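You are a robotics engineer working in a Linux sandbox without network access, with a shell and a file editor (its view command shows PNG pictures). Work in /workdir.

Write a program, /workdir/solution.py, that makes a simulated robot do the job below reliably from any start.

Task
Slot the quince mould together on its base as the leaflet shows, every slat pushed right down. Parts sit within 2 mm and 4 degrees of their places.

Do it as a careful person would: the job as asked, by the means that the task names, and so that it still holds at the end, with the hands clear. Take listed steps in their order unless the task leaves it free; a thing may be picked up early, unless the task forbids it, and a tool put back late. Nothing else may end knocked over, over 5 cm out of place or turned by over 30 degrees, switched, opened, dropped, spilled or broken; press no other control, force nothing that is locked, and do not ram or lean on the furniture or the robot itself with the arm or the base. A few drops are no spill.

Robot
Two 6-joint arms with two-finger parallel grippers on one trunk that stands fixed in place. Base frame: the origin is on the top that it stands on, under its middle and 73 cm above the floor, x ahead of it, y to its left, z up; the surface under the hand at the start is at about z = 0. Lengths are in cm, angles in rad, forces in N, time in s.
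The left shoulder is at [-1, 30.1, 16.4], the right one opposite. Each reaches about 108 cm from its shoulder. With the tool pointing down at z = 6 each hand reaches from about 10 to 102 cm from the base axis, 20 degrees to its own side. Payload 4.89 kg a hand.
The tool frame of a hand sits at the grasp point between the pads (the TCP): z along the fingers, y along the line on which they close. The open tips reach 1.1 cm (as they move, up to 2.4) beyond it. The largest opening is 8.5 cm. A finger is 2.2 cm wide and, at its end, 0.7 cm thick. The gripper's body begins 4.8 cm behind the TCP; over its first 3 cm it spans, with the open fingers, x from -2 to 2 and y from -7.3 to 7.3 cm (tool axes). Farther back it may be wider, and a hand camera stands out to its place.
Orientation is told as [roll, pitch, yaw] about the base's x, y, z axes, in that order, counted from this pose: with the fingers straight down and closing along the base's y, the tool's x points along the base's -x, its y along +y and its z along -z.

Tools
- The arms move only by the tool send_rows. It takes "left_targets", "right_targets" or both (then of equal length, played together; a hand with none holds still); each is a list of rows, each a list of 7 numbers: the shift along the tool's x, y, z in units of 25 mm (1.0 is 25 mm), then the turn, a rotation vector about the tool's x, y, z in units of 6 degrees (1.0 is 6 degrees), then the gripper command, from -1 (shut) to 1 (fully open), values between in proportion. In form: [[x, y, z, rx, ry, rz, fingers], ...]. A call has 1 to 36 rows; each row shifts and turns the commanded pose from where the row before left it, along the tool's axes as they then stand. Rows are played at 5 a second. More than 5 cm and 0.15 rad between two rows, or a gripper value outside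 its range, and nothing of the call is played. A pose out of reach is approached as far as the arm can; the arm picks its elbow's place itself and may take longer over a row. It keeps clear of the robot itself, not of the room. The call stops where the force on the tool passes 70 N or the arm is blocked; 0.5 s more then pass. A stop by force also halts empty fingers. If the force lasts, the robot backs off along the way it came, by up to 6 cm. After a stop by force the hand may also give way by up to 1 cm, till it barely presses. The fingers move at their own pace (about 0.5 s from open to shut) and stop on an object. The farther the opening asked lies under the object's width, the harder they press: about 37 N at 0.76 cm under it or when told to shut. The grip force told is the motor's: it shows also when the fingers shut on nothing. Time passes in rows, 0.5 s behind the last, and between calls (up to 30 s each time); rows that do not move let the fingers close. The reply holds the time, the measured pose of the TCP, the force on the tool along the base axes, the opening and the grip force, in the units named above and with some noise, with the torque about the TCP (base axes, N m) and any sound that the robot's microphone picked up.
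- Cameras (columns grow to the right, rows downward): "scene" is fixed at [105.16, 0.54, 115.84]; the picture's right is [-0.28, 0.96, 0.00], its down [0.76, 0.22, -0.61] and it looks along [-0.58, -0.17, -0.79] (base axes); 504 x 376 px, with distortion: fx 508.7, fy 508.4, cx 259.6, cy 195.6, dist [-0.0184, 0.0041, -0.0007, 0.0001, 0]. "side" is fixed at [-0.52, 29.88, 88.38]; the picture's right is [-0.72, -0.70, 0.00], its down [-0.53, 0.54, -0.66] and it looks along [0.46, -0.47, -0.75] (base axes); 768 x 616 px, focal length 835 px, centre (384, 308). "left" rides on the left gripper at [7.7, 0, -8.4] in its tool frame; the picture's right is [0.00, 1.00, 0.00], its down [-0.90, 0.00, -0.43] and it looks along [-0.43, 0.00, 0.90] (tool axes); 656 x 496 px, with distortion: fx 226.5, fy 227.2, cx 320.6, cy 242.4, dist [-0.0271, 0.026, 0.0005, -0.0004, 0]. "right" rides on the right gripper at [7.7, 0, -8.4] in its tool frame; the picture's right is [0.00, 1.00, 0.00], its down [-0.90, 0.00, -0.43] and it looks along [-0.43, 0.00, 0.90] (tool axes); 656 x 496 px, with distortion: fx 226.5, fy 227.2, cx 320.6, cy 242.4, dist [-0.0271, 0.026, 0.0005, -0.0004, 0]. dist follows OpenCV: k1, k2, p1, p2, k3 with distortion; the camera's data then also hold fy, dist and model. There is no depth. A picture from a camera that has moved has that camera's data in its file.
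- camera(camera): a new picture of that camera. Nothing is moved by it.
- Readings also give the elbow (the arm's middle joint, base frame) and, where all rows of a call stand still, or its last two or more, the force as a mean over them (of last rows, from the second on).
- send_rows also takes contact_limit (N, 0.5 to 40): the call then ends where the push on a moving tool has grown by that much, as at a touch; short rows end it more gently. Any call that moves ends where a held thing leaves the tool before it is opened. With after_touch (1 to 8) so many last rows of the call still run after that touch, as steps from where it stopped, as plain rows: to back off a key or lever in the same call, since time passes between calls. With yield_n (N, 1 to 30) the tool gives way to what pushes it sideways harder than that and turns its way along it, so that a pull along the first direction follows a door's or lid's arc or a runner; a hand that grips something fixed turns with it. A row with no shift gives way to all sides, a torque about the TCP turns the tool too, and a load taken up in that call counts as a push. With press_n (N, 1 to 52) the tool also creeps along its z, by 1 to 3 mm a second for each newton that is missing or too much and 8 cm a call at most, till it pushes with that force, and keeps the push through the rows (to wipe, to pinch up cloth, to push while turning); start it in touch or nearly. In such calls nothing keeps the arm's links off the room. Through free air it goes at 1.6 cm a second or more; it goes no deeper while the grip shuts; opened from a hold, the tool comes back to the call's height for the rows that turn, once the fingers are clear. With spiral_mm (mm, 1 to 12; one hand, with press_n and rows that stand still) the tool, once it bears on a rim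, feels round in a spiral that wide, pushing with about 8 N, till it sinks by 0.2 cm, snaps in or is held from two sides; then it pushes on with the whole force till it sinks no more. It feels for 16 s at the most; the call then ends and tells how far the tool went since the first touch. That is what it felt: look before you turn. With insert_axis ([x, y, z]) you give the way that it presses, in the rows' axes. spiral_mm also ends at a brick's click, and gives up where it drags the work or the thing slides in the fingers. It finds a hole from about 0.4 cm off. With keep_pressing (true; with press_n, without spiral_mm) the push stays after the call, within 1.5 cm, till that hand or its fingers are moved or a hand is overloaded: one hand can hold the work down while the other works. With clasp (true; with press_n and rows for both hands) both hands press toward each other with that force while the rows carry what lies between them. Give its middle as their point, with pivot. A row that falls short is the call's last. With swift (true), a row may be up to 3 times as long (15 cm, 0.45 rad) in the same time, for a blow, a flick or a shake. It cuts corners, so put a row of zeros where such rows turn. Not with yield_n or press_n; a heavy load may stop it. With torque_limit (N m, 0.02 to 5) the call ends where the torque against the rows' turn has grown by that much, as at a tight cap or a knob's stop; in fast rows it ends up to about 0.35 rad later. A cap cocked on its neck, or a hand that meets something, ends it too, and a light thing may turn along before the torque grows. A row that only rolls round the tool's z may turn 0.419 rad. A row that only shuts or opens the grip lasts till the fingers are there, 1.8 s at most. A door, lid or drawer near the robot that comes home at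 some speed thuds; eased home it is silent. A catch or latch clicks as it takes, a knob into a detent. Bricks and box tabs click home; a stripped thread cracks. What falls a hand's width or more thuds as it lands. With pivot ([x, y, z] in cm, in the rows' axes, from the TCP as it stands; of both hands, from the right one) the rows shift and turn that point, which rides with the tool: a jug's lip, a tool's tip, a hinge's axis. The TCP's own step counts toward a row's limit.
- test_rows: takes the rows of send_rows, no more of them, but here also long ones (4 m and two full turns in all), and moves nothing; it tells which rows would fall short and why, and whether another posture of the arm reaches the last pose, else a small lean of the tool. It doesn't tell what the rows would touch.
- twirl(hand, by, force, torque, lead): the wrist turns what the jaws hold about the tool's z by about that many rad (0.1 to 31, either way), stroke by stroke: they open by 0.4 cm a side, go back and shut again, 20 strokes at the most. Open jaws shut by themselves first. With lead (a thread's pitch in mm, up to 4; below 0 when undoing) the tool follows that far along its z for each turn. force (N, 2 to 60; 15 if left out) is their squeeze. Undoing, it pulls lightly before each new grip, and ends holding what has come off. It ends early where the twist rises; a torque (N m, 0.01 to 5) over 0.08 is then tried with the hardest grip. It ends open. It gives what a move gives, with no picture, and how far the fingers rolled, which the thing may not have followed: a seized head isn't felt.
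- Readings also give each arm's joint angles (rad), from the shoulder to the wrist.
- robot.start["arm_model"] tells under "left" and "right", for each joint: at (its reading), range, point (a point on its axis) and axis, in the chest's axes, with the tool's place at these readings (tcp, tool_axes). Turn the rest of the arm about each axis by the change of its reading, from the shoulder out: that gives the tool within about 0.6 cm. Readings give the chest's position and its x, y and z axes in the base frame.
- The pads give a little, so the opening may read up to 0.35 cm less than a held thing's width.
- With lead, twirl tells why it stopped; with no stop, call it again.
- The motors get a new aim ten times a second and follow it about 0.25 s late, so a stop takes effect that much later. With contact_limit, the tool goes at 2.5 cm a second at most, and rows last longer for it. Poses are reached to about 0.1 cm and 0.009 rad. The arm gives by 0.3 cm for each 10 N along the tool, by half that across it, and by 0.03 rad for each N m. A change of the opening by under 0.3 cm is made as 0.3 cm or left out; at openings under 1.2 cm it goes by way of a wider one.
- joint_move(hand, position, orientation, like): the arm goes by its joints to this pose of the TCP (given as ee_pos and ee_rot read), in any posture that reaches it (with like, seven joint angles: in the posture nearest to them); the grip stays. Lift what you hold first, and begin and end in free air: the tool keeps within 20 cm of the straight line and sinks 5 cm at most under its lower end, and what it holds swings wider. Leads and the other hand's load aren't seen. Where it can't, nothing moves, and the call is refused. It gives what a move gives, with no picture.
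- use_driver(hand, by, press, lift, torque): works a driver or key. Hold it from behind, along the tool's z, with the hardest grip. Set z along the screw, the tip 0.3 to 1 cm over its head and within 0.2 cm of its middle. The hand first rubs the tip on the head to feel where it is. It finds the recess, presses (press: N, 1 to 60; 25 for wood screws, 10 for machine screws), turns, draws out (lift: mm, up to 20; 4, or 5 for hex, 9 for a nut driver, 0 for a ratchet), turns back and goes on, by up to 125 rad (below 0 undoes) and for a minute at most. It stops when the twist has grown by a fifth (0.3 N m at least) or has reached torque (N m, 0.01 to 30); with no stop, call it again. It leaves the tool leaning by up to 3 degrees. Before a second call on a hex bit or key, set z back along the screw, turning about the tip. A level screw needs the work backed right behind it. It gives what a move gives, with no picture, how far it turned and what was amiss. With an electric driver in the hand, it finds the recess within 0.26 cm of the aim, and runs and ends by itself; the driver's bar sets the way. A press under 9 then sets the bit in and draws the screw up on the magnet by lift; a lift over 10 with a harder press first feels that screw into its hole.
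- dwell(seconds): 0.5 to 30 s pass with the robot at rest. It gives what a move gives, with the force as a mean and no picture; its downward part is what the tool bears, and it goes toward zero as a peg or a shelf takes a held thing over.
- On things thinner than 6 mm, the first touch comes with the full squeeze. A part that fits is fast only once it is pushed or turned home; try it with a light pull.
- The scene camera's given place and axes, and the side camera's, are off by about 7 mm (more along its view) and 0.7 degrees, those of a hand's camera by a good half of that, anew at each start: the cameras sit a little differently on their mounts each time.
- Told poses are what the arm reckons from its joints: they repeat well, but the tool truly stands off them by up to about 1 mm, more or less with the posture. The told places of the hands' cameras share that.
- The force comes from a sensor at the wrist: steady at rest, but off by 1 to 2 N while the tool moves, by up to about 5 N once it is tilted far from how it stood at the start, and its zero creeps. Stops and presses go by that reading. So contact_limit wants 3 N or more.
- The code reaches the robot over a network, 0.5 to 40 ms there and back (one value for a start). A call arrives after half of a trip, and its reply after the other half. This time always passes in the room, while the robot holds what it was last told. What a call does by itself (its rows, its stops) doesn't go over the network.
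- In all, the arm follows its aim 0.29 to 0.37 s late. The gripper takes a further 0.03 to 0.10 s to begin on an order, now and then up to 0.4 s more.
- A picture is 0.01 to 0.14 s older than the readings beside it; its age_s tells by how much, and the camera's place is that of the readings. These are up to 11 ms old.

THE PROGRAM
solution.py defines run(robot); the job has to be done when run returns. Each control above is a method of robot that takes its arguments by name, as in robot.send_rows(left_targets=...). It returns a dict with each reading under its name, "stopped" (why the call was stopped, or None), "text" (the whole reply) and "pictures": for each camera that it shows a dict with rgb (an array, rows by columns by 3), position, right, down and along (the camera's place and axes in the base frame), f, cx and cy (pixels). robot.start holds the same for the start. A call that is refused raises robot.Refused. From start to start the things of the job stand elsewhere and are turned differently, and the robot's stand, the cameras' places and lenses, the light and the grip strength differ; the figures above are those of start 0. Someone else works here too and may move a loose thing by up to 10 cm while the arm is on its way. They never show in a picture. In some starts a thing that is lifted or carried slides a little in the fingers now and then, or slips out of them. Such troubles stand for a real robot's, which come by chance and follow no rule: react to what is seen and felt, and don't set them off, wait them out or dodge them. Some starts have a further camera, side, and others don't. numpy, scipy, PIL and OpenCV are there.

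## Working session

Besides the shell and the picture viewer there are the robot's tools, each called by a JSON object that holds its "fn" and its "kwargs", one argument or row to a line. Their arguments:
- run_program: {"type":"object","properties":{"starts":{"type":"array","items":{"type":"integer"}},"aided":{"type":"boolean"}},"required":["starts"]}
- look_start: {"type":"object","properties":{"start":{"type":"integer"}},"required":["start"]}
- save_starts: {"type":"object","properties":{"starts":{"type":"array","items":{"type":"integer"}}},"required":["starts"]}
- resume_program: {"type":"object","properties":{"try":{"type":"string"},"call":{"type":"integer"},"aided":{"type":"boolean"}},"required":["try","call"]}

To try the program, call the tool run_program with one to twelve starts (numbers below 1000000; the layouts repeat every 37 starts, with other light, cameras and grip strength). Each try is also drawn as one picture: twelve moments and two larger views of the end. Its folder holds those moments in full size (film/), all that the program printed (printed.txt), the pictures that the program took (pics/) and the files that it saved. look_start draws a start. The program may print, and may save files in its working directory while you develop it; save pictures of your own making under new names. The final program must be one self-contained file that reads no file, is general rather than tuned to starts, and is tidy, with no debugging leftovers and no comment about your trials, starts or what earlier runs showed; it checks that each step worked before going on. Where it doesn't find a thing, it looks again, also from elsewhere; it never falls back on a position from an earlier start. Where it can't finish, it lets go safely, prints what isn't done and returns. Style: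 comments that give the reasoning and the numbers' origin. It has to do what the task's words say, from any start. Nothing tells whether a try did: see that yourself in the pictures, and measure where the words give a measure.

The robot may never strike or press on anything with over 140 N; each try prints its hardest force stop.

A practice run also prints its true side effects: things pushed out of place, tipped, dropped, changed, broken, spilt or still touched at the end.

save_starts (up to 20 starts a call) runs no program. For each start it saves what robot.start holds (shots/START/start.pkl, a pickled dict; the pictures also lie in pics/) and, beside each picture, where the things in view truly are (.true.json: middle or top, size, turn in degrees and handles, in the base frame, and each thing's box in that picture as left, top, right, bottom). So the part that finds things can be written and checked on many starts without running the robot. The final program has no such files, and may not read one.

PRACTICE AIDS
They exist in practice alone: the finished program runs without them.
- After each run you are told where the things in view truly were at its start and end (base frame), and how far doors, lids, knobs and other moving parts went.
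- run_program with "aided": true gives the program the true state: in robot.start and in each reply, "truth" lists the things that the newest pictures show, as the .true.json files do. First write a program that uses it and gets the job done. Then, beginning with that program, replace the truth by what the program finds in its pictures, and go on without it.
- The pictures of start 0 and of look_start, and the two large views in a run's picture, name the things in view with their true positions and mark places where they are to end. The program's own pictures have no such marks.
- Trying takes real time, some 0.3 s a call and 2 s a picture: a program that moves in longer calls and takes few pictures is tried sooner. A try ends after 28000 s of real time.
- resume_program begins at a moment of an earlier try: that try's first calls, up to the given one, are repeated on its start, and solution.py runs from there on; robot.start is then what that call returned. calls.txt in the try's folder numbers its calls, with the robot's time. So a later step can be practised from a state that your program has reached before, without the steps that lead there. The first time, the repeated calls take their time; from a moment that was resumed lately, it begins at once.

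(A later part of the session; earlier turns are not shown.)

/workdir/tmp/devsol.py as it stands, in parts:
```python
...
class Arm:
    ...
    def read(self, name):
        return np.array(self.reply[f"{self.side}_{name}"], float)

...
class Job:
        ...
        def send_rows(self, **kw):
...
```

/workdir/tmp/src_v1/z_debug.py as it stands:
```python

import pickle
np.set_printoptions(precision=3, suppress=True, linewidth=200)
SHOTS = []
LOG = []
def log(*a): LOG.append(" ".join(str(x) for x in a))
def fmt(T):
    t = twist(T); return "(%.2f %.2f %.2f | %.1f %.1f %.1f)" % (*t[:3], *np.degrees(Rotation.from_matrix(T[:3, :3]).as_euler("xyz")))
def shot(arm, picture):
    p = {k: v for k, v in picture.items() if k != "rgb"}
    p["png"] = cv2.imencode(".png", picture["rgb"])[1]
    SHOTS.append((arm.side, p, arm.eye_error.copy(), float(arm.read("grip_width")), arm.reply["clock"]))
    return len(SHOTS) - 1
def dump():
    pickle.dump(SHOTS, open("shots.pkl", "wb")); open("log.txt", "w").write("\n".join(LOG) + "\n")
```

```bash
cd /workdir && cat src/e_task.py
```

```text
# ------------------------------------------------------------------ the job
class Job:
    def __init__(self, robot):
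        self.left, self.right = self.arms = Arm(robot, "left"), Arm(robot, "right")
        self.scene = Scene()
        self.base = self.scene.base
        self.inspected = True  # nothing has happened to the mould since it was last looked over
        self.chance = np.random.default_rng(0)

    def other(self, arm):
        return self.right if arm is self.left else self.left

    def free_arms(self, y):
        """The arms that hold nothing, the one on this side first."""
        return [arm for arm in self.arms[::1 if y > -10 else -1] if arm.held is None]

    def obstacles(self, without=None):
        table = box((-50, 150), (-100, 100), (-10, 0))
        return self.scene.boxes(without) + [table, self.left.foot, self.right.foot]

    def look(self, arm, free=True):
        """A picture in which the held part, wherever it has slid, is known to hide things."""
        view = arm.look(free)
        part = arm.held
        if part is not None:
            part.grasp, score = grasp_in(view, part)
            log(" grasp", view.no, fmt(part.grasp), round(score, 2), "w", arm.read("grip_width"))  # DBG
            view.boxes.append(part.box(view.hand @ part.grasp))
        return view

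    # -------------------------------------------------------------- finding the boards
    def survey(self, arm, board):
        """Look for the board from high up, from several places."""
        x, y = (30, 0) if board is self.base else (30, 22 * arm.sign)
        if board.pose is not None:
            x, y = board.pose[:2, 3]
        for dx, dy, yaw in ((0, 0, 0), (-5, 10, 0.5), (-5, -10, -0.5), (4, 20, 0), (4, -20, 0), (-9, 0, 0)):
            goal = at(np.clip(x, 28, 34) + dx, y + dy * arm.sign, SURVEY_Z, yaw * arm.sign)
            if arm.reaches(arm.route(goal, SURVEY_Z)):
                arm.travel(goal, SURVEY_Z)
                if self.scene.spot([self.look(arm)], board, search=True) is not None:
                    return
        raise Setback(f"the {board.name} was not found")

    def calibrate(self, arm):
        """Find how the hand's camera truly sits, from four views of the base that have to agree."""
        self.other(arm).park()
        self.survey(arm, self.base)
        seen = []
        for yaw, dy in ((-1.3, 0), (0, 5), (0, -5), (1.3, 0)):
            arm.travel(at(*self.base.pose[:2, 3], CARRY_Z, yaw) @ at(3, dy))
            view = arm.look()
            T = self.scene.spot([view], self.base, search=True)
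            if T is None:
                raise Setback("the base was lost from sight")
            T = fit([view], self.scene.board_model(self.base), T, [1, 1, 1, 0.1, 0.1, 0.1], (1.5, 1.5)).pose
            seen.append((view, inv(view.camera) @ T))

        def miss(x):
            # Each term over what it may be off: 0.2 mm and 1.5 mrad a view, 4 mm and 10 mrad the mount.
            to_base = inv(self.base.pose @ at(*x[6:]))
            each = [twist(to_base @ view.told @ pose(x[:3], x[3:6]) @ T) / np.repeat([0.02, 0.0015], 3) for view, T in seen]
            return np.r_[np.concatenate(each), x[:3] / 0.4, x[3:6] / 0.01, x[8] / 0.02]

        found = least_squares(miss, np.zeros(10), x_scale="jac")
        log("calib", arm.side, found.x, np.abs(found.fun).max())  # DBG
        if np.abs(found.fun).max() > 5:
            raise Setback("the views of the base disagree")
        arm.eye_error = pose(found.x[:3], found.x[3:6])
        self.base.pose = levelled(self.base.pose @ at(*found.x[6:]), BASE_TOP)
        self.scene.spot_leaflet([view for view, _ in seen])

    # -------------------------------------------------------------- taking a part from its holder
    def choose_hold(self, part):
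        """An arm and a grasp that reach the part. Close to an arm's foot, the hand has to lean outward."""
        T = facing(part.holder.pose @ part.slot)
        for arm in self.free_arms(part.holder.pose[1, 3]):
            self.other(arm).park()
            for lean in (0, 0.15, 0.3):
                grasp = pitched(-lean) @ part.hold
                goal = T @ inv(grasp)
                if arm.reaches(arm.route(goal, CARRY_Z)):
                    return arm, grasp
        raise Setback(f"no arm reaches the {part.name}")

    def take(self, part):
        holder = part.holder
        arm, grasp = self.choose_hold(part)

        def goal():
            return facing(holder.pose @ part.slot) @ inv(grasp)

        aimed = goal()
        arm.travel(at(z=5) @ aimed, opening=part.thickness + 2.0)
        if self.scene.spot([arm.look()], holder) is None:
            self.survey(arm, holder)
        if norm(goal()[:3, 3] - aimed[:3, 3]) > 1 or abs(arm.aim[2, 3] - aimed[2, 3] - 5) > 1:
            raise Setback(f"the {holder.name} has moved")
        arm.go(at(z=3.5) @ goal())
        arm.go(goal(), step=0.5, contact_limit=6)
        view = arm.look()
        T = facing(holder.pose @ part.slot)
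        found = self.scene.stands_at([view], part, T)
        log(" part", view.no, fmt(inv(T) @ found.pose), round(found.share, 2), found.count)  # DBG
        if found.share < 0.3:
            part.lose(T)
            raise Setback(f"the {part.name} is not in its slot")
        # Closing stands the part upright in the middle of the fingers.
        grasp = at(y=-(inv(view.hand) @ T)[1, 3]) @ inv(view.hand) @ T
        self.close_on(arm, part, Hold(grasp, part.thickness, 0, True, 0))
        self.look(arm, free=False)
        arm.go(at(z=1.6) @ arm.aim, step=0.4)

    def close_on(self, arm, part, hold):
        """The pads give a little, so the opening may read up to 0.35 less than the width between them."""
        before = arm.opening
        if not -0.35 < arm.set_fingers(0) - hold.width < 0.25:
            log("  missed", arm.read("grip_width"), hold.width)  # DBG
            arm.set_fingers(before)
            if part.where != "hand":
                part.lose(arm.aim)
            raise Setback(f"the fingers missed the {part.name}")
        arm.held, part.where = part, "hand"
        part.grasp, part.width, part.ready = hold.grasp, hold.width, hold.ready

    # -------------------------------------------------------------- setting a part in
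    def line_up(self, arm, part, offset, point, tolerance):
        """Bring the held part to offset from its seat, and this point of it to within tolerance.

        Each picture shows both the part and the base, so the camera's own error drops out. The arm
        lands at random within 0.5 mm of its aim, so it backs off and lands anew till it is close enough.
        """
        for yaw in (0, np.pi):
            seat = facing(self.base.pose @ part.place, yaw)
            if arm.reaches(arm.route(seat @ inv(part.grasp), CARRY_Z)):
                break
        else:
            raise Setback(f"the {arm.side} arm does not reach the place of the {part.name}")

        def wanted():
            return facing(self.base.pose @ part.place, yaw_of(seat)) @ offset

        arm.travel(at(z=3) @ wanted() @ inv(part.grasp))
        for _ in range(14):
            view = self.look(arm)
            seen = self.scene.spot([view], self.base)
            if seen is None:
                self.survey(arm, self.base)
                raise Setback("the base has moved")
            target = at(z=np.clip(seen[2, 3] - BASE_TOP, -0.1, 0.1)) @ wanted()
            goal = target @ inv(part.grasp)
            error = apply(inv(target) @ view.hand @ part.grasp, point) - point
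            turn = twist(inv(goal) @ view.hand)[3:]
            log(" err", error, turn)  # DBG
            if np.abs(turn).max() < 0.007:
                if (np.abs(error) < tolerance).all():
                    return
                goal[:3, :3] = arm.aim[:3, :3]
                goal[:3, 3] = view.hand[:3, 3] - target[:3, :3] @ error
            if norm(error[:2]) > 1.5:
                arm.travel(at(z=3) @ goal)
            else:
                arm.go(at(0.4, 0.4, 0.8) @ goal, goal, rest=1)
        raise Setback(f"the {part.name} could not be lined up")

    def height_over_seat(self, arm, part):
        return (arm.measured() @ part.grasp)[2, 3] - BASE_TOP - MOULD_HEIGHT

    def set_rail(self, arm, part):
        """A groove has 1.2 mm of play and no lead-in. So the rail's near corner goes in first, slides
        to the groove's end, and the rest follows like a blade of scissors, guided by the groove's sides."""
        slope, inset = 0.045, 0.3
        corner = pose((-part.length / 2, 0, -part.height))
        hover = corner @ pose((inset, 0, GROOVE_DEPTH + 0.4), (0, -slope, 0)) @ inv(corner)
        self.line_up(arm, part, hover, corner[:3, 3], (0.1, 0.025, 0.1))
        free = arm.force()
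        along = (arm.aim @ part.grasp)[:3, 0] * (1, 1, 0)

        def bears(limit):
            load = arm.force() - free
            log("  load", load, round(load @ along, 1))  # DBG
            return load[2] > limit

        # A rail's end gives 1 mm for each 1.4 N, so one that lies on the rim shows 3 N or more.
        arm.go(at(z=-0.8) @ arm.aim, step=0.2)
        if bears(1.8):
            raise Setback(f"the {part.name} met the groove's rim")
        for shift in (inset + 0.12, 0.15, 0.15, 0.15):
            arm.go(pose(-shift * along) @ arm.aim, step=0.2)
            load = arm.force() - free
            log("  slid", load, round(load @ along, 1))  # DBG
            if load @ along > 1.2:
                break
        pivot = part.grasp @ corner
        arm.go(at(z=-0.05) @ arm.aim @ pivot @ pitched(slope) @ inv(pivot), step=0.12)
        if bears(2.5):
            raise Setback(f"the far end of the {part.name} met the groove's rim")
        arm.move(pose(0.06 * along - (0, 0, 0.7)) @ arm.aim, step=0.15, contact_limit=7)
        log("  down", round(self.height_over_seat(arm, part), 2))  # DBG

    def set_slat(self, arm, part):
        """The notches' bevels take up 2 mm. Past them, a slat that binds is let go and pushed home after."""
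        self.line_up(arm, part, at(z=part.height + 0.9), np.array([0, 0, -part.height]), (0.08, 0.06, 0.2))
        arm.move(at(z=-part.height - 1.3) @ arm.aim, step=0.3, contact_limit=9)
        log("  down", round(self.height_over_seat(arm, part), 2))  # DBG
        if self.height_over_seat(arm, part) > NOTCH_DEPTH - 0.6:
            self.inspected = False
            raise Setback(f"the {part.name} did not enter the notches")

    def let_go(self, arm, part):
        arm.held, part.where, part.seen = None, "base", None
        arm.set_fingers(part.thickness + 1.2)
        arm.go(at(z=BASE_TOP + MOULD_HEIGHT + TIP + 2.5 - arm.aim[2, 3]) @ arm.aim, step=1.5, rest=1)

    def push_home(self, arm, part):
        """Press a slat's middle with the shut fingertips. True if it is then flush with the rails."""
        top = facing(self.base.pose @ part.place, yaw_of(arm.aim)) @ at(z=TIP)
        arm.travel(at(z=2.5) @ top, 0, opening=0)
        for force in (12, 30):
            arm.move(at(z=-0.6) @ top, step=0.25, contact_limit=force)
            proud = arm.measured()[2, 3] - top[2, 3]
            log("  pushed", force, round(proud, 2), arm.read("wrist_force"))  # DBG
            if proud < 0.15:
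                break
        arm.go(at(z=2.5) @ top, step=1.5, rest=1)
        return abs(proud) < 0.2

    def off_seat(self, part, T):
        """How far the top of the part at T is from its place where it crosses others: along, across and up."""
        seat = facing(self.base.pose @ part.place, yaw_of(T))
        ends = np.array([[-1, 0, 0], [1, 0, 0]]) * (9.3 if part.is_rail else 5.6)
        return np.abs(apply(inv(seat) @ T, ends) - ends).max(0)

    def seated(self, views, part):
        """Whether the pictures show the part upright in its place, both ends down."""
        found = self.scene.stands_at(views, part, self.base.pose @ part.place)
        log("SEATED?", part.name, [v.no for v in views], self.off_seat(part, found.pose), round(found.share, 2), found.count)  # DBG
        return found.share > 0.4 and (self.off_seat(part, found.pose) < SEAT_TOLERANCE).all()

    def set_in(self, arm, part):
        self.other(arm).park()
        (self.set_rail if part.is_rail else self.set_slat)(arm, part)
        self.let_go(arm, part)
        view = arm.look()
        self.scene.spot([view], self.base)
        if not (self.seated([view], part) if part.is_rail else self.push_home(arm, part)):
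            part.lose(self.base.pose @ part.place)
            raise Setback(f"the {part.name} is not in its place")

    # -------------------------------------------------------------- after a fall
    def views_round(self, centre):
        """A free arm, and its pictures of a spot from six sides, with the fingers opened out of the way."""
        for arm in self.free_arms(centre[1]):
            self.other(arm).park()
            views = []
            for dx, dy, yaw in ((-7, -10, 0), (6, -5, 1.4), (-3, -3, 0.7), (-3, 3, -0.7), (6, 5, -1.4), (-7, 10, 0)):
                for back in (0, 5, -5):
                    goal = at(centre[0] + dx - back, centre[1] + dy, SEARCH_Z, yaw) @ at(-MOUNT[0, 3])
                    free = clearance(goal[None], whole_hand(MAX_OPENING), self.obstacles()) > 1
                    if free and arm.reaches(arm.route(goal, SEARCH_Z)):
                        arm.travel(goal, SEARCH_Z, opening=MAX_OPENING)
                        views.append(arm.look())
                        break
            if len(views) >= 4:
                return arm, views
        return None, []

    def find(self, part):
        """Look for a loose part where it was lost, then round the boards and farther out."""
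        centres = [part.near] + [board.pose[:2, 3] + (dx, 0) for dx in (0, -12) for board in (part.holder, self.base)]
        centres += [board.pose[:2, 3] + (0, 16 * np.sign(board.pose[1, 3])) for board in self.scene.boards[1:]]
        best, best_score, part.seen = None, 0.02, None
        for _ in range(len(centres) + 2):
            if not centres:
                break
            centre = centres.pop(0)
            arm, views = self.views_round(centre)
            if not views:
                continue
            state(self, part, views)  # DBG
            self.scene.review(views)
            guesses = [T @ at(z=z) for T in (self.base.pose @ part.place, part.holder.pose @ part.slot) for z in (0, 0.5)]
            T, score = Search(self.scene, views, part).best(guesses)
            log("FOUND", part.name, [v.no for v in views], fmt(T @ at(z=-part.height / 2)), round(score, 3))  # DBG
            if score > best_score:
                best, best_score = T, score
                if norm(T[:2, 3] - centre) > 11:
                    centres.insert(0, T[:2, 3])
                    continue
            if best_score > 0.045:
                break
        if best is None:
            raise Trouble(f"the {part.name} was not found")
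        part.seen, part.near = best, best[:2, 3]
        return best

    def by_cost(self, options, cost):
        """The cheapest first. A little chance in the order keeps a failed way from being tried for ever."""
        return sorted(options, key=lambda option: cost(option) + self.chance.uniform(0, 0.1 * self.setbacks))

    def pick_up(self, part, T):
        """Take the part as it lies, if there is room for the fingers."""
        def cost(option):
            # A hand on the part's edges reaches the meeting unturned if the top edge points to the other arm.
            arm, hold, Q, _ = option
            hand = Q @ inv(hold.grasp)
            return hold.cost + 0.7 * (hold.roll == arm.sign) + 0.15 * abs(yaw_of(hand)) - 0.005 * arm.sign * hand[1, 3]

        arms = self.free_arms(0)
        options = [(arm, *way) for way in free_holds(part, T, self.obstacles(without=part)) for arm in arms
                   if way[0].ready or len(arms) == 2]
        for arm, hold, Q, opening in self.by_cost(options, cost)[:20]:
            self.other(arm).park()
            goal = Q @ inv(hold.grasp)
            if arm.reaches(arm.route(goal @ at(z=4), SEARCH_Z) + [goal]):
                log("PICK", arm.side, "roll", hold.roll, fmt(inv(hold.grasp)), "at", fmt(goal), opening, round(cost((arm, hold, Q, 0)), 2))  # DBG
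                arm.travel(goal @ at(z=4), SEARCH_Z, opening=opening)
                arm.look()
                arm.go(goal, step=0.4, contact_limit=6)
                self.close_on(arm, part, hold)
                arm.go(goal @ at(z=3), step=0.4)
                return True
        return False

    def drag(self, part, T):
        """Slide the part clear of its neighbours. The pads grip wood better than wood does."""
        for _, hand, shift in self.by_cost(drags(part, T, self.obstacles(without=part)), lambda way: way[0])[:10]:
            for arm in self.free_arms(hand[1, 3]):
                self.other(arm).park()
                if arm.reaches(arm.route(hand, SEARCH_Z) + [pose(shift) @ hand]):
                    log("DRAG", arm.side, fmt(hand), shift)  # DBG
                    arm.travel(at(z=2) @ hand, SEARCH_Z, opening=0)
                    if not arm.move(at(z=-2) @ hand, step=0.2, contact_limit=4):
                        log("  pressing", arm.force(), fmt(arm.aim))  # DBG
                        arm.move(pose(shift) @ arm.aim, step=0.4, contact_limit=12)
                        log("  dragged", arm.force(), fmt(arm.aim))  # DBG
                    arm.go(at(z=5) @ arm.aim, step=1)
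                    part.lose(pose(shift) @ T)
                    return
        raise Trouble(f"the {part.name} lies where no hand can get at it")

    def retrieve(self, part):
        T = self.find(part)
        off = self.off_seat(part, T)
        if T[2, 2] > 0.99 and (off < SEAT_TOLERANCE).all():
            part.where = "base"
            return
        self.inspected = False
        locked = part.is_rail and any(slat.where == "base" for slat in self.scene.slats)
        if locked or (not part.is_rail and (off < (0.25, 0.25, 1.5)).all()):
            arm = self.free_arms(T[1, 3])[0]
            self.other(arm).park()
            if self.push_home(arm, part):
                part.where = "base"
                return
        if locked:
            raise Trouble(f"the {part.name} does not go down")
        if not self.pick_up(part, T):
            self.drag(part, T)

    def hand_over(self, giver, part):
        taker = self.other(giver)
        taker.park()
        for _, T, hold, Q in self.by_cost(meetings(part, giver.sign), lambda way: way[0])[:20]:
            # The part is turned only once it is high above the base, clear of the leaflet.
            offer, goal = T @ inv(part.grasp), Q @ inv(hold.grasp)
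            above = pose(offer[:3, 3] - giver.aim[:3, 3]) @ giver.aim
            way = giver.route(above, SEARCH_Z) + [offer]
            if not giver.reaches(way):
                continue
            giver.go(*way, rest=1)
            if not taker.reaches(taker.route(goal @ at(z=9), 0) + [goal]):
                continue
            log("MEET", giver.side, fmt(offer), "taker roll", hold.roll, fmt(inv(hold.grasp)), fmt(goal))  # DBG
            taker.travel(goal @ at(z=9), 0, opening=hold.width + 3)
            giver.look()
            taker.look()
            taker.go(goal, step=0.6, contact_limit=6)
            self.close_on(taker, part, hold)
            log("  both", giver.force(), taker.force())  # DBG
            giver.held = None
            giver.set_fingers(giver.read("grip_width") + 2)
            giver.go(giver.aim @ at(z=9), step=1.5)
            giver.park()
            return
        raise Trouble(f"the {part.name} could not be passed to the other hand")

    def inspect(self):
        """Look the mould over, since what falls on it may knock a rail aslant."""
        placed = [part for part, _ in self.scene.standing_on(self.base)]
        if placed:
            arm, views = self.views_round(self.base.pose[:2, 3])
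            if not views or self.scene.spot(views, self.base, search=True) is None:
                raise Setback("the base was lost from sight")
            for part in [part for part in placed if not self.seated(views, part)]:
                part.lose(self.base.pose @ part.place)
        self.inspected = True

    # -------------------------------------------------------------- the whole job
    def step(self):
        """Do the next thing that is due. False once all is done."""
        todo = [part for part in self.scene.parts if part.where != "base"]
        loose = [part for part in todo if part.where == "loose"]
        holding = {arm.held: arm for arm in self.arms if arm.held is not None}
        for arm, holder in ((self.right, self.scene.boards[2]), (self.left, self.scene.boards[1])):
            if arm.eye_error is None:
                self.calibrate(arm)
            if holder.pose is None:
                self.survey(arm, holder)
        if any(not part.ready for part in holding):
            part, arm = holding.popitem()
            self.hand_over(arm, part)
        elif loose:
            self.retrieve(loose[-1])
        elif not self.inspected and len(holding) < 2:
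            self.inspect()
        elif not todo:
            for arm in self.arms:
                arm.park()
            return False
        elif todo[0] in holding:
            self.set_in(holding[todo[0]], todo[0])
            self.inspected &= len(todo) > 1
        else:
            self.take(todo[0])
        return True

    def back_out(self):
        """Draw the hands back along their fingers, an empty one first in case it is round a held part."""
        for arm in sorted(self.arms, key=lambda arm: arm.held is not None):
            if not arm.parked:
                with suppress(Setback):
                    arm.move(arm.aim @ at(z=6), step=1)

    def put_down(self, arm):
        """Set a held part back in its holder or where it was found, let go of it and draw back."""
        part = arm.held
        self.other(arm).park()
        if part is not None:
            goal = (facing(part.holder.pose @ part.slot) if part.ready else part.seen) @ inv(part.grasp)
            arm.travel(at(z=3) @ goal)
            arm.move(goal, step=0.3, contact_limit=4)
            arm.held = None
            arm.set_fingers(part.width + 1.5)
            arm.move(arm.aim @ at(z=6), step=1)
        arm.park()

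    def run(self):
        for arm in self.arms:
            arm.rise(38, opening=0)
            arm.travel(arm.rest, 38)
        self.setbacks = 0
        for _ in range(80):
            try:
                if not self.step():
                    return
            except Setback as setback:
                log("SETBACK", repr(setback))  # DBG
                self.setbacks += 1
                self.back_out()
                if self.setbacks > 20:
                    raise Trouble(setback) from setback
        raise Trouble("too many tries")


def run(robot):
    job = Job(robot)
    try:
        job.run()
    except Trouble as trouble:
        for arm in job.arms:
            with suppress(Setback):
                job.put_down(arm)
        missing = [part.name for part in job.scene.parts if part.where != "base"]
        print(f"Not done ({trouble}). Not in place: {', '.join(missing) or 'unknown'}.")
    finally:  # DBG
        dump()  # DBG
```

```bash
cd /workdir && cat src/z_debug.py build.py res.py dbg.py; ls; ls runs* tries* 2>/dev/null | head -30
```

```text
import pickle, random
np.set_printoptions(precision=3, suppress=True, linewidth=200)
SHOTS = []
LOG = []
STATES = []
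def log(*a): LOG.append(" ".join(str(x) for x in a))
def fmt(T):
    return "(%.2f %.2f %.2f | %.1f %.1f %.1f)" % (*T[:3, 3], *np.degrees(Rotation.from_matrix(T[:3, :3]).as_euler("xyz")))
def shot(arm, picture):
    p = {k: v for k, v in picture.items() if k != "rgb"}
    p["png"] = cv2.imencode(".png", picture["rgb"])[1]
    SHOTS.append((arm.side, p, arm.eye_error, float(arm.read("grip_width")), arm.reply["clock"]))
    return len(SHOTS) - 1
def state(job, part, views):
    sc = job.scene
    STATES.append(dict(boards=[b.pose for b in sc.boards], where=[p.where for p in sc.parts], seen=[p.seen for p in sc.parts], shot=views[0].no, n=len(views), part=sc.parts.index(part)))
def dump():
    pickle.dump(SHOTS, open("shots.pkl", "wb")); pickle.dump(STATES, open("states.pkl", "wb")); open("log.txt", "w").write("\n".join(LOG) + "\n")
def note(arm):
    for k, v in arm.reply.items():
        if k not in ("truth", "pictures", "text", "stopped", "clock") and not k.startswith(("left_", "right_", "chest", "stopped", "head")) and "joints allow" not in k:
            log("NOTE", arm.reply["clock"], k[:60], str(v)[:110])
    if arm.reply["stopped"] and "as was asked" not in arm.reply["stopped"]: log("STOP", arm.reply["clock"], arm.reply["stopped"][:110])
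def truth(arm, reply):
    if "truth" in reply:
        t = reply["truth"]; t = t["things"] if isinstance(t, dict) else t
        log("T", len(SHOTS), arm.reply["clock"], "hand", fmt(arm.measured()), [(q["name"], q["centre"], q.get("yaw"), q.get("tilt")) for q in t if "spinner" not in q["name"]])

# deliberate drops, for practice only: DROPS(rng) gives the numbers of the carries on which the fingers open
DROPS = None
_run = run
def run(robot):
    if DROPS is None: return _run(robot)
    rng = random.Random(str(robot.start["left_ee_pos"]) + str(robot.start["right_ee_pos"]) + SEED)
    plan = DROPS(rng); count = [0]; armed = [False]
    real = robot.send_rows
    class R:
        def __getattr__(self, k): return getattr(robot, k)
        def send_rows(self, **kw):
            key = [k for k in kw if k.endswith("_targets")][0]; rows = kw[key]
            if not armed[0]: return real(**kw)
            armed[0] = False
            n = min(rng.randint(4, 11), len(rows) + 1)
            log("DELIBERATE DROP at row", n, "of", len(rows))
            if n > len(rows): rows = rows + [[0] * 6 + [-1]] * 3; n += 2
            real(**{key: rows[:n - 1] + [r[:6] + [-0.55] for r in (rows + [[0] * 7] * 3)[n - 1:n + 2]]})
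            r = dict(real(**{key: [[0] * 6 + [-1]] * 2})); r["stopped"] = "deliberate"
            return r
    travel = Arm.travel
    def hooked(self, goal, z=CARRY_Z, **how):
        import sys
        if self.held is not None and sys._getframe(1).f_code.co_name == "line_up" and self.held not in carried:
            carried.append(self.held)
            armed[0] = len(carried) - 1 in plan
        return travel(self, goal, z, **how)
    carried = []
    Arm.travel = hooked
    _run(R())
import sys,glob,re
final=len(sys.argv)>1 and sys.argv[1]=='final'
s=''.join(open(f).read() for f in sorted(glob.glob('/workdir/src/[a-z]_*.py')) if not(final and 'z_debug' in f))
if final: s=''.join(l for l in s.splitlines(True) if not l.rstrip().endswith('# DBG'))
else: open('/workdir/tmp/devsol.py','w').write(s)
if len(sys.argv)>1 and sys.argv[1]=='drop': s+='\nDROPS = lambda rng: %s\nSEED = %r\n'%(sys.argv[2],sys.argv[3] if len(sys.argv)>3 else '')
compile(s,'solution.py','exec'); open('/workdir/solution.py','w').write(s)
"""python3 res.py RUN [grep]: the story of each try of a run"""
import sys,glob,re,ast
pat=sys.argv[2] if len(sys.argv)>2 else 'DELIB|SETBACK|FOUND|PICK|DRAG|MEET|STOP|missed|pressing|dragged|both'
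for d in sorted(glob.glob(f'/workdir/runs/{sys.argv[1]}*'),key=lambda d:int(d.split('start')[-1])):
    try: L=open(d+'/log.txt').read().split('\n')
    except Exception: print(d,'no log'); continue
    print('==',d.split('/')[-1],open(d+'/printed.txt').read().strip()[-300:])
    for l in L:
        if re.search(pat,l) and not l.startswith('T '): print('  ',l[:170])
import sys, pickle, numpy as np, cv2
sys.path.insert(0,'/workdir/src')
np.set_printoptions(precision=3,suppress=True,linewidth=200)
def overlay(view,edges,boxes=(),sc=2,margin=0.1,im=None,col=(255,0,0)):
    if im is None: im=cv2.resize(view.rgb.astype(np.uint8),None,fx=sc,fy=sc,interpolation=cv2.INTER_CUBIC)
    uv=view.project(edges[:,:3]); s=view.sees(edges[:,:3],boxes,margin)
    for p,k in zip(uv,s):
        cv2.circle(im,(int(round((p[0]+.5)*sc-.5)),int(round((p[1]+.5)*sc-.5))),1 if sc>1 else 0,col if k else (0,0,255),-1)
    return im
def save(fn,im): cv2.imwrite(fn,np.ascontiguousarray(im[...,::-1]))
sys.path.insert(0,'/workdir/tmp')
def shots(run):
    import devsol
    out=[]
    for side,p,E,w,t in pickle.load(open(f'/workdir/runs/{run}/shots.pkl','rb')):
        p=dict(p); p['rgb']=cv2.imdecode(p.pop('png'),1); v=devsol.View(p,E,w); v.side=side; v.t=t; v.no=len(out); v.pic=p; v.E=E; v.w=w; out.append(v)
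    return out
def sheet(fn,ims,cols=2,sc=1):
    ims=[np.asarray(i).astype(np.uint8) for i in ims]
    while len(ims)%cols: ims.append(ims[0]*0)
    M=np.vstack([np.hstack(ims[k:k+cols]) for k in range(0,len(ims),cols)])
    save(fn,cv2.resize(M,None,fx=sc,fy=sc,interpolation=cv2.INTER_AREA if sc<1 else cv2.INTER_CUBIC))
if __name__=='__main__':
    ims=[]
    for a in sys.argv[3:]:
        r,k=a.split(':'); S=shots(r); ims+=[S[int(i)].rgb for i in k.split(',')]
    sheet('/workdir/tmp/a.png',ims,int(sys.argv[1]),float(sys.argv[2]))
build.py
dbg.py
lib0.py
mont.py
pics
res.py
runs
shots
solution.py
src
start0
tmp
vis0.py
runs:
002_start1
004_start0
005_start0
006_start0
007_start0
008_start1
008_start10
008_start2
008_start3
008_start4
008_start5
008_start6
008_start8
009_start10
010_start1
010_start10
010_start11
010_start12
010_start13
010_start14
010_start15
010_start16
010_start17
010_start6
010_start7
010_start9
011_start10
011_start14
011_start6
```

```bash
cd /workdir && ls runs/014_start6 && grep -v "^T " runs/014_start6/log.txt | grep -v NOTE | grep -n -E "grasp|down|SETBACK|err|pushed|STOP" | cut -c1-150 | sed -n 30,140p
```

```text
calls.txt
film
film.png
log.txt
pics
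printed.txt
shots.pkl
solution.py
states.pkl
89: grasp 38 (-2.87 0.03 0.11 | -0.1 -4.8 -0.1) 0.83 w 0.6
91: err [-0.005  0.046  0.024] [ 0.004 -0.001  0.004]
92:  down 1.95
93:SETBACK Setback('the first thin slat did not enter the notches')
98: grasp 45 (-3.00 0.04 -0.32 | -0.2 -10.3 0.1) 0.79 w 0.6
100: err [ 0.275 -0.113  2.615] [ 0.002 -0.098  0.002]
101: grasp 46 (-3.01 0.04 -0.34 | -0.2 -10.3 0.1) 0.85 w 0.6
103: err [0.001 0.043 0.058] [-0.004  0.003 -0.007]
104:  down 1.86
105:SETBACK Setback('the first thin slat did not enter the notches')
110: grasp 53 (-3.00 0.07 -0.93 | -0.2 -9.8 0.4) 0.9 w 0.6
112: err [-0.204 -0.075  2.475] [0.006 0.009 0.014]
113: grasp 54 (-3.01 0.07 -0.94 | -0.2 -9.8 0.4) 0.85 w 0.6
115: err [-0.087  0.022  0.035] [ 0.007 -0.001  0.006]
116: grasp 55 (-3.01 0.07 -0.94 | -0.2 -9.8 0.5) 0.85 w 0.6
118: err [-0.014 -0.014  0.037] [ 0.001 -0.002 -0.004]
119:  down -0.49
121:  pushed 12 0.08 [-0.8 -0.4  1.3]
124: grasp 59 (-2.60 0.03 0.52 | -0.1 -0.1 -0.2) 0.81 w 0.6
126:STOP 291.6 deliberate
127:SETBACK Setback('the second thin slat slipped out of the fingers')
145: grasp 79 (-2.59 0.03 0.31 | 0.0 -2.8 -0.0) 0.81 w 0.6
147: err [ 0.211 -0.061  2.987] [ 0.004 -0.047  0.001]
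148: grasp 80 (-2.59 0.01 0.31 | 0.0 -2.8 -0.2) 0.77 w 0.6
150: err [ 0.011 -0.059  0.064] [ 0.001 -0.002  0.   ]
151:  down 0.09
153:  pushed 12 0.1 [-0.5 -0.3  0.4]
156: grasp 84 (-2.50 0.01 0.46 | 0.2 0.3 0.1) 0.84 w 0.99
157: grasp 85 (-2.50 0.03 0.45 | 0.2 0.3 0.0) 0.64 w 0.99
159: err [-0.085 -0.021  3.032] [-0.003  0.003 -0.003]
160: grasp 86 (-2.51 0.03 0.45 | 0.2 0.3 -0.0) 0.75 w 0.99
162: err [ 0.021 -0.066  0.017] [-0.003  0.003 -0.003]
163: grasp 87 (-2.51 0.03 0.44 | 0.2 0.2 -0.1) 0.73 w 0.99
165: err [-0.007 -0.024 -0.004] [-0.003  0.002 -0.003]
166:  down 0.02
168:  pushed 12 0.09 [-0.7  0.4  0.4]
171: grasp 91 (-2.68 0.05 0.49 | 0.2 0.3 -0.2) 0.73 w 0.99
172: grasp 92 (-2.69 0.03 0.48 | 0.2 0.2 -0.2) 0.75 w 0.99
174: err [-0.029 -0.04   3.007] [ 0.002 -0.001  0.004]
175: grasp 93 (-2.69 0.02 0.48 | 0.2 0.2 -0.2) 0.79 w 0.99
177: err [0.008 0.009 0.009] [ 0.002 -0.001  0.005]
178:  down 1.97
179:SETBACK Setback('the second end slat did not enter the notches')
187: grasp 100 (-2.70 0.03 0.47 | 0.2 0.2 -0.1) 0.77 w 0.99
189: err [-0.151 -0.202  3.084] [-0.001  0.001  0.002]
190: grasp 101 (-2.70 0.03 0.46 | 0.2 0.1 0.0) 0.77 w 0.99
192: err [-0.028 -0.007  0.079] [-0.    -0.001  0.004]
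193:  down -0.03
195:  pushed 12 0.11 [-0.7  0.1  0.2]
```

```bash
cd /workdir && grep -v NOTE runs/014_start6/log.txt | sed -n 105,150p | cut -c1-260 | head -50; sed -n 1,400p runs/014_start6/calls.txt | sed -n 150,175p | cut -c1-200
```

```text
 err [0.026 0.031 3.014] [-0.001  0.003  0.002]
T 32 141.1 hand (23.18 -5.95 7.81 | 0.0 -2.2 55.9) [('mould base', [27.8, -9.1, 1.3], -124.0, 0), ('side rail', [23.3, -5.8, 6.0], 56.0, 2), ('middle rail', [27.8, -9.2, 4.5], 56.0, 0), ('side rail', [32.4, -12.3, 4.5], 56.0, 0), ('end slat', [32.7, -29.1, 3.1
 grasp 32 (0.10 0.05 0.86 | -0.0 -0.2 0.1) 0.81 w 0.99
 spot 32 base (27.81 -9.08 2.65 | -0.0 0.0 55.8) 1.0 139
 err [ 0.014  0.022 -0.065] [-0.001  0.002  0.003]
  load [ 0.  -0.3  0.1] -0.2
  slid [1.3 2.5 1.2] 2.8
  load [1.6 1.8 1.2] 2.4
  down 0.07
T 33 155.9 hand (23.05 -6.06 11.97 | -0.1 0.1 55.8) [('mould base', [27.8, -9.1, 1.3], -124.0, 0), ('side rail', [23.1, -6.0, 4.5], 56.0, 0), ('middle rail', [27.8, -9.2, 4.5], 56.0, 0), ('side rail', [32.4, -12.3, 4.5], 56.0, 0), ('end slat', [32.7, -29.1, 3.
 spot 33 base (27.81 -9.11 2.62 | -0.1 0.1 55.7) 1.0 292
SEATED? second side rail [33] [0.077 0.049 0.065] 0.95 220
T 34 165.2 hand (35.27 -33.70 9.86 | 0.1 0.0 -1.3) [('mould base', [27.8, -9.1, 1.3], -124.0, 0), ('side rail', [23.1, -6.0, 4.5], 56.0, 0), ('middle rail', [27.8, -9.2, 4.5], 56.0, 0), ('side rail', [32.4, -12.3, 4.5], 56.0, 0), ('end slat', [32.7, -29.1, 3.1
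 spot 34 slat holder (32.61 -36.13 1.78 | 0.0 -0.1 -1.3) 0.95 537
T 35 168.4 hand (35.36 -33.73 4.77 | 0.1 0.0 -1.3) [('mould base', [27.8, -9.1, 1.3], -124.0, 0), ('side rail', [23.1, -6.0, 4.5], 56.0, 0), ('middle rail', [27.8, -9.2, 4.5], 56.0, 0), ('side rail', [32.4, -12.3, 4.5], 56.0, 0), ('end slat', [32.7, -29.1, 3.1
 part 35 (-0.00 -0.03 -0.02 | 0.0 -0.2 -0.2) 0.64 64
T 36 169.9 hand (35.36 -33.75 4.77 | 0.1 -0.1 -1.3) [('mould base', [27.8, -9.1, 1.3], -124.0, 0), ('side rail', [23.1, -6.0, 4.5], 56.0, 0), ('middle rail', [27.8, -9.2, 4.5], 56.0, 0), ('side rail', [32.4, -12.3, 4.5], 56.0, 0), ('end slat', [32.7, -29.0, 3.
 grasp 36 (-2.70 0.04 0.52 | -0.1 0.1 -0.1) 0.83 w 0.6
T 37 174.7 hand (28.30 -13.24 15.01 | 0.2 0.2 -34.1) [('mould base', [27.8, -9.1, 1.3], -124.0, 0), ('side rail', [23.1, -6.0, 4.5], 56.0, 0), ('middle rail', [27.8, -9.2, 4.5], 56.0, 0), ('side rail', [32.4, -12.3, 4.5], 56.0, 0), ('end slat', [32.7, -29.0, 3
 grasp 37 (-2.86 0.04 0.13 | -0.1 -4.7 -0.0) 0.8 w 0.6
 spot 37 base (27.87 -8.99 2.58 | 0.0 0.1 55.6) 0.99 404
 err [ 0.246 -0.099  2.7  ] [ 0.001 -0.08   0.005]
T 38 176.5 hand (28.48 -13.12 12.17 | 0.3 4.7 -34.0) [('mould base', [27.8, -9.1, 1.3], -124.0, 0), ('side rail', [23.1, -6.0, 4.5], 56.0, 0), ('middle rail', [27.8, -9.2, 4.5], 56.0, 0), ('side rail', [32.4, -12.3, 4.5], 56.0, 0), ('end slat', [32.7, -29.0, 3
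 grasp 38 (-2.87 0.03 0.11 | -0.1 -4.8 -0.1) 0.83 w 0.6
 spot 38 base (27.85 -9.00 2.57 | 0.0 0.1 55.6) 0.99 406
 err [-0.005  0.046  0.024] [ 0.004 -0.001  0.004]
  down 1.95
SETBACK Setback('the first thin slat did not enter the notches')
T 39 192.5 hand (28.70 -18.95 17.14 | -0.1 0.1 0.2) [('mould base', [27.8, -9.1, 1.3], -124.0, 0), ('side rail', [23.2, -6.0, 4.5], 56.0, 0), ('middle rail', [27.8, -9.1, 4.5], 56.0, 0), ('side rail', [32.4, -12.3, 4.5], 56.0, 0), ('end slat', [32.7, -29.0, 3.
T 40 195.8 hand (35.24 -6.38 17.07 | 0.2 0.1 80.2) [('mould base', [27.8, -9.1, 1.3], -124.0, 0), ('side rail', [23.2, -6.0, 4.5], 56.0, 0), ('middle rail', [27.8, -9.1, 4.5], 56.0, 0), ('side rail', [32.4, -12.3, 4.5], 56.0, 0), ('end slat', [32.7, -29.0, 3.1
T 41 198.2 hand (30.79 -7.00 17.03 | 0.1 0.1 40.4) [('mould base', [27.8, -9.1, 1.3], -124.0, 0), ('side rail', [23.2, -6.0, 4.5], 56.0, 0), ('middle rail', [27.8, -9.1, 4.5], 56.0, 0), ('side rail', [32.4, -12.3, 4.5], 56.0, 0), ('end slat', [32.7, -29.0, 3.1
T 42 201.5 hand (30.84 -11.00 17.10 | 0.0 0.3 -40.0) [('mould base', [27.8, -9.1, 1.3], -124.0, 0), ('side rail', [23.2, -6.0, 4.5], 56.0, 0), ('middle rail', [27.8, -9.1, 4.5], 56.0, 0), ('side rail', [32.4, -12.3, 4.5], 56.0, 0), ('end slat', [32.7, -29.0, 3
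T 43 203.8 hand (35.22 -11.59 17.07 | -0.2 -0.1 -80.0) [('mould base', [27.8, -9.1, 1.3], -124.0, 0), ('side rail', [23.2, -6.0, 4.5], 56.0, 0), ('middle rail', [27.8, -9.1, 4.5], 56.0, 0), ('side rail', [32.4, -12.3, 4.5], 56.0, 0), ('end slat', [32.7, -29.0,
T 44 207.2 hand (28.56 1.01 17.04 | -0.3 0.2 -0.1) [('mould base', [27.8, -9.1, 1.3], -124.0, 0), ('side rail', [23.2, -6.0, 4.5], 56.0, 0), ('middle rail', [27.8, -9.1, 4.5], 56.0, 0), ('side rail', [32.4, -12.3, 4.5], 56.0, 0), ('end slat', [32.7, -29.0, 3.1
 spot 39 base (27.80 -9.13 2.57 | -0.1 -0.1 55.8) 0.94 2547
SEATED? middle rail [39, 40, 41, 42, 43, 44] [0.014 0.041 0.049] 0.82 824
SEATED? first side rail [39, 40, 41, 42, 43, 44] [0.057 0.038 0.011] 0.82 965
SEATED? second side rail [39, 40, 41, 42, 43, 44] [0.027 0.023 0.036] 0.85 1016
T 45 217.7 hand (28.38 -13.29 15.12 | 0.2 4.7 -34.4) [('mould base', [27.8, -9.1, 1.3], -124.0, 0), ('side rail', [23.2, -6.0, 4.5], 56.0, 0), ('middle rail', [27.8, -9.1, 4.5], 56.0, 0), ('side rail', [32.4, -12.3, 4.5], 56.0, 0), ('end slat', [32.7, -29.0, 3
 grasp 45 (-3.00 0.04 -0.32 | -0.2 -10.3 0.1) 0.79 w 0.6
 spot 45 base (27.88 -8.99 2.59 | 0.0 0.1 55.6) 1.0 423
 err [ 0.275 -0.113  2.615] [ 0.002 -0.098  0.002]
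T 46 219.5 hand (28.56 -13.24 12.34 | -0.2 10.5 -34.9) [('mould base', [27.8, -9.1, 1.3], -124.0, 0), ('side rail', [23.2, -6.0, 4.5], 56.0, 0), ('middle rail', [27.8, -9.1, 4.5], 56.0, 0), ('side rail', [32.4, -12.3, 4.5], 56.0, 0), ('end slat', [32.7, -29.0,
 grasp 46 (-3.01 0.04 -0.34 | -0.2 -10.3 0.1) 0.85 w 0.6
 spot 46 base (27.85 -8.99 2.58 | 0.1 0.1 55.6) 1.0 441
 err [0.001 0.043 0.058] [-0.004  0.003 -0.007]
150 203.8 s send_rows
151 203.9 s camera
152 203.9 s test_rows
153 207.2 s send_rows
154 207.2 s camera
155 213.4 s send_rows
156 213.4 s test_rows
157 217.7 s send_rows
158 217.7 s camera
159 219.5 s send_rows
160 219.5 s camera
161 223.5 s send_rows
162 225.6 s send_rows
163 229.8 s send_rows
164 229.9 s test_rows
165 235.5 s send_rows
166 235.6 s camera
167 235.6 s test_rows
168 238.9 s send_rows
169 238.9 s camera
170 238.9 s test_rows
171 241.2 s send_rows
172 241.2 s camera
173 241.3 s test_rows
174 244.6 s send_rows
175 244.6 s camera
```

```bash
cd /workdir && python3 - <<'E'
import re
L=open('runs/014_start6/calls.txt').read().split('\n')
print(L[0:3])
for l in L:
    m=re.match(r'(\d+) ([\d.]+) s',l)
    if m and (174<float(m[2])<184 or 217<float(m[2])<226): print(l)
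E
grep -E "^T |down" runs/014_start6/log.txt | cut -c1-60 | grep -B1 "down 1.9"; grep NOTE runs/014_start6/log.txt | cut -c1-200 | head
```

```text
['1 1.1 s send_rows', '2 5.4 s send_rows', '3 6.4 s send_rows']
130 174.7 s send_rows
131 174.8 s camera
132 176.5 s send_rows
133 176.6 s camera
134 180.4 s send_rows
135 182.5 s send_rows
157 217.7 s send_rows
158 217.7 s camera
159 219.5 s send_rows
160 219.5 s camera
161 223.5 s send_rows
162 225.6 s send_rows
T 38 176.5 hand (28.48 -13.12 12.17 | 0.3 4.7 -34.0) [('moul
  down 1.95
--
T 93 461.6 hand (35.32 -2.83 12.07 | -0.1 -0.3 -33.9) [('mou
  down 1.97
```

```bash
cd /workdir && grep -E " 46[0-9]\.[0-9] s" runs/014_start6/calls.txt; cat > solution.py <<'E'
import numpy as np
from scipy.spatial.transform import Rotation
np.set_printoptions(precision=2,suppress=True)
FLIP=np.diag([-1.,1,-1])
def run(robot):
    r=robot.start
    print(r["text"][:600])
    def show(t,r): print(t,r["right_ee_pos"],r["right_wrist_force"],r["right_ft_torque"],r["stopped"])
    show("start",r)
    def rows(d,n):
        R=Rotation.from_euler("xyz",r["right_ee_rot"]).as_matrix()
        return [[*map(float,FLIP@R.T@np.array(d)/n/2.5),0,0,0,-1]]*n
    r=robot.send_rows(right_targets=rows((0,0,0),3)); show("rest",r)
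    for k in range(8):
        r=robot.send_rows(right_targets=rows((0,0,-0.12),1)+rows((0,0,0),3)); show("down",r)
        if r["right_wrist_force"][2]>22: break
E
```

```text
319 461.6 s send_rows
320 461.7 s camera
321 465.6 s send_rows
322 467.7 s send_rows
```

{"fn": "resume_program", "kwargs": {
  "try": "014_start6",
  "call": 134
}}

```text
start 6: the program ran to its end; ended at 193 s after 9 calls; force stops 0; side effects: quince slat is still touched; picture: runs/015_start6/film.png
truly, at the start (base frame, cm): mould base middle [27.8, -9.1, 1.3], turned -124.0 degrees; side rail middle [32.6, 21.2, 3.4], turned 0.0 degrees; middle rail middle [32.6, 16.4, 3.4], turned 0.0 degrees; side rail middle [32.6, 11.6, 3.4], turned 0.0 degrees; end slat middle [32.7, -29.1, 3.1], turned -1.0 degrees; thin slat middle [32.6, -33.9, 3.1], turned -1.0 degrees; thin slat middle [32.5, -38.7, 3.1], turned -1.0 degrees; end slat middle [32.4, -43.5, 3.1], turned -1.0 degrees; mould leaflet middle [55.5, -20.7, 13.3], turned -89.0 degrees; slat holder middle [32.6, -36.3, 0.9], turned -91.0 degrees; rail holder middle [32.6, 16.4, 0.9], turned -90.0 degrees
truly, at the end (base frame, cm): mould base middle [27.8, -9.1, 1.3], turned -124.0 degrees; side rail middle [23.1, -5.9, 4.5], turned 56.0 degrees; middle rail middle [27.8, -9.1, 4.5], turned 56.0 degrees; side rail middle [32.3, -12.2, 4.5], turned 56.0 degrees; end slat middle [32.7, -29.0, 3.1], turned -1.0 degrees; thin slat middle [25.8, -11.5, 6.2], turned -34.0 degrees; thin slat middle [32.5, -38.6, 3.1], turned -1.0 degrees; end slat middle [32.4, -43.4, 3.1], turned -1.0 degrees; slat holder middle [32.6, -36.2, 0.9], turned -91.0 degrees; mould leaflet middle [55.5, -20.7, 13.3], turned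 -89.0 degrees; rail holder middle [32.6, 16.4, 0.9], turned -90.0 degrees
clock: 180.4
left_ee_pos: [51.89, 52.09, 29.76]
left_ee_rot: [-0.001, 0.003, 0.003]
left_wrist_force: [0.5, -0.4, 0.8]
left_ft_torque: [0.04, 0.08, -0.01]
left_grip_width: 2.24
left_grasp_force: 0.0
left_joint angles: [-0.506, -0.089, 0.0, 1.782, 1.688, 1.571, -0.503]
left_elbow: [2.99, 39.6, 58.69]
right_ee_pos: [28.41, -13.26, 8.59]
right_ee_rot: [0.005, 0.082, -0.594]
right_wrist_force: [-0.5, -0.1, -1.1]
right_ft_torque: [0.04, -0.06, 0.0]
right_grip_width: 0.6
right_grasp_force: 20.2
right_joint angles: [0.478, -0.138, 0.0, 2.416, 2.243, 1.496, 1.072]
right_elbow: [0.48, -44.1, 58.5]
righ
start [28.41, -13.26, 8.59] [-0.5, -0.1, -1.1] [0.04, -0.06, 0.0] stopped in row 15 (right hand): the force on the tool changed by as much as was asked; the commanded pose now lies on the row's line, as far along as the tool got
rest [28.4, -13.26, 8.61] [-0.8, -0.2, -1.1] [0.03, -0.1, 0.0] None
down [28.4, -13.26, 8.48] [-0.6, -0.2, -0.9] [0.05, -0.06, 0.01] None
down [28.39, -13.26, 8.39] [-0.6, -0.4, 0.1] [0.02, -0.04, 0.0] None
down [28.39, -13.26, 8.38] [-1.0, -0.5, 2.0] [-0.01, -0.06, -0.01] None
down [28.38, -13.24, 8.33] [-2.1, -0.7, 5.1] [0.04, -0.09, -0.01] None
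down [28.36, -13.21, 8.29] [-3.2, -0.3, 7.2] [0.04, -0.05, -0.01] None
down [28.3, -13.16, 8.2] [-4.3, 1.0, 9.4] [0.01, 0.04, -0.01] None
down [28.28, -13.14, 8.15] [-6.2, 1.6, 11.1] [0.02, 0.09, -0.02] None
down [28.27, -13.13, 8.08] [-6.2, 1.0, 12.5] [0.07, 0.11, -0.01] None
```

```bash
cd /workdir
cat > solution.py <<'E'
import numpy as np, cv2
from scipy.spatial.transform import Rotation
np.set_printoptions(precision=2,suppress=True)
FLIP=np.diag([-1.,1,-1])
def run(robot):
    r=robot.start
    def show(t,r): print(t,r["right_ee_pos"],r["right_ee_rot"],r["right_wrist_force"],r["right_ft_torque"])
    def pic(n):
        c=robot.camera(camera="right"); cv2.imwrite(f"r{n}.png",c["pictures"]["right"]["rgb"][...,::-1])
        t=c["truth"]; t=t["things"] if isinstance(t,dict) else t
        print([(q["name"],q["centre"],q.get("yaw"),q.get("tilt")) for q in t if q["centre"][2]>4 and q["centre"][2]<9 or "base" in q["name"]])
    def rows(d,n):
        R=Rotation.from_euler("xyz",r["right_ee_rot"]).as_matrix()
        return [[*map(float,FLIP@R.T@np.array(d)/n/2.5),0,0,0,-1]]*n
    pic(0)
    for k in range(14):
        r=robot.send_rows(right_targets=rows((0,0,-0.3),2)+rows((0,0,0),3)); show("down",r)
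        if k>=8: pic(k)
        if r["right_wrist_force"][2]>14: break
E
```

```text
(no output)
```

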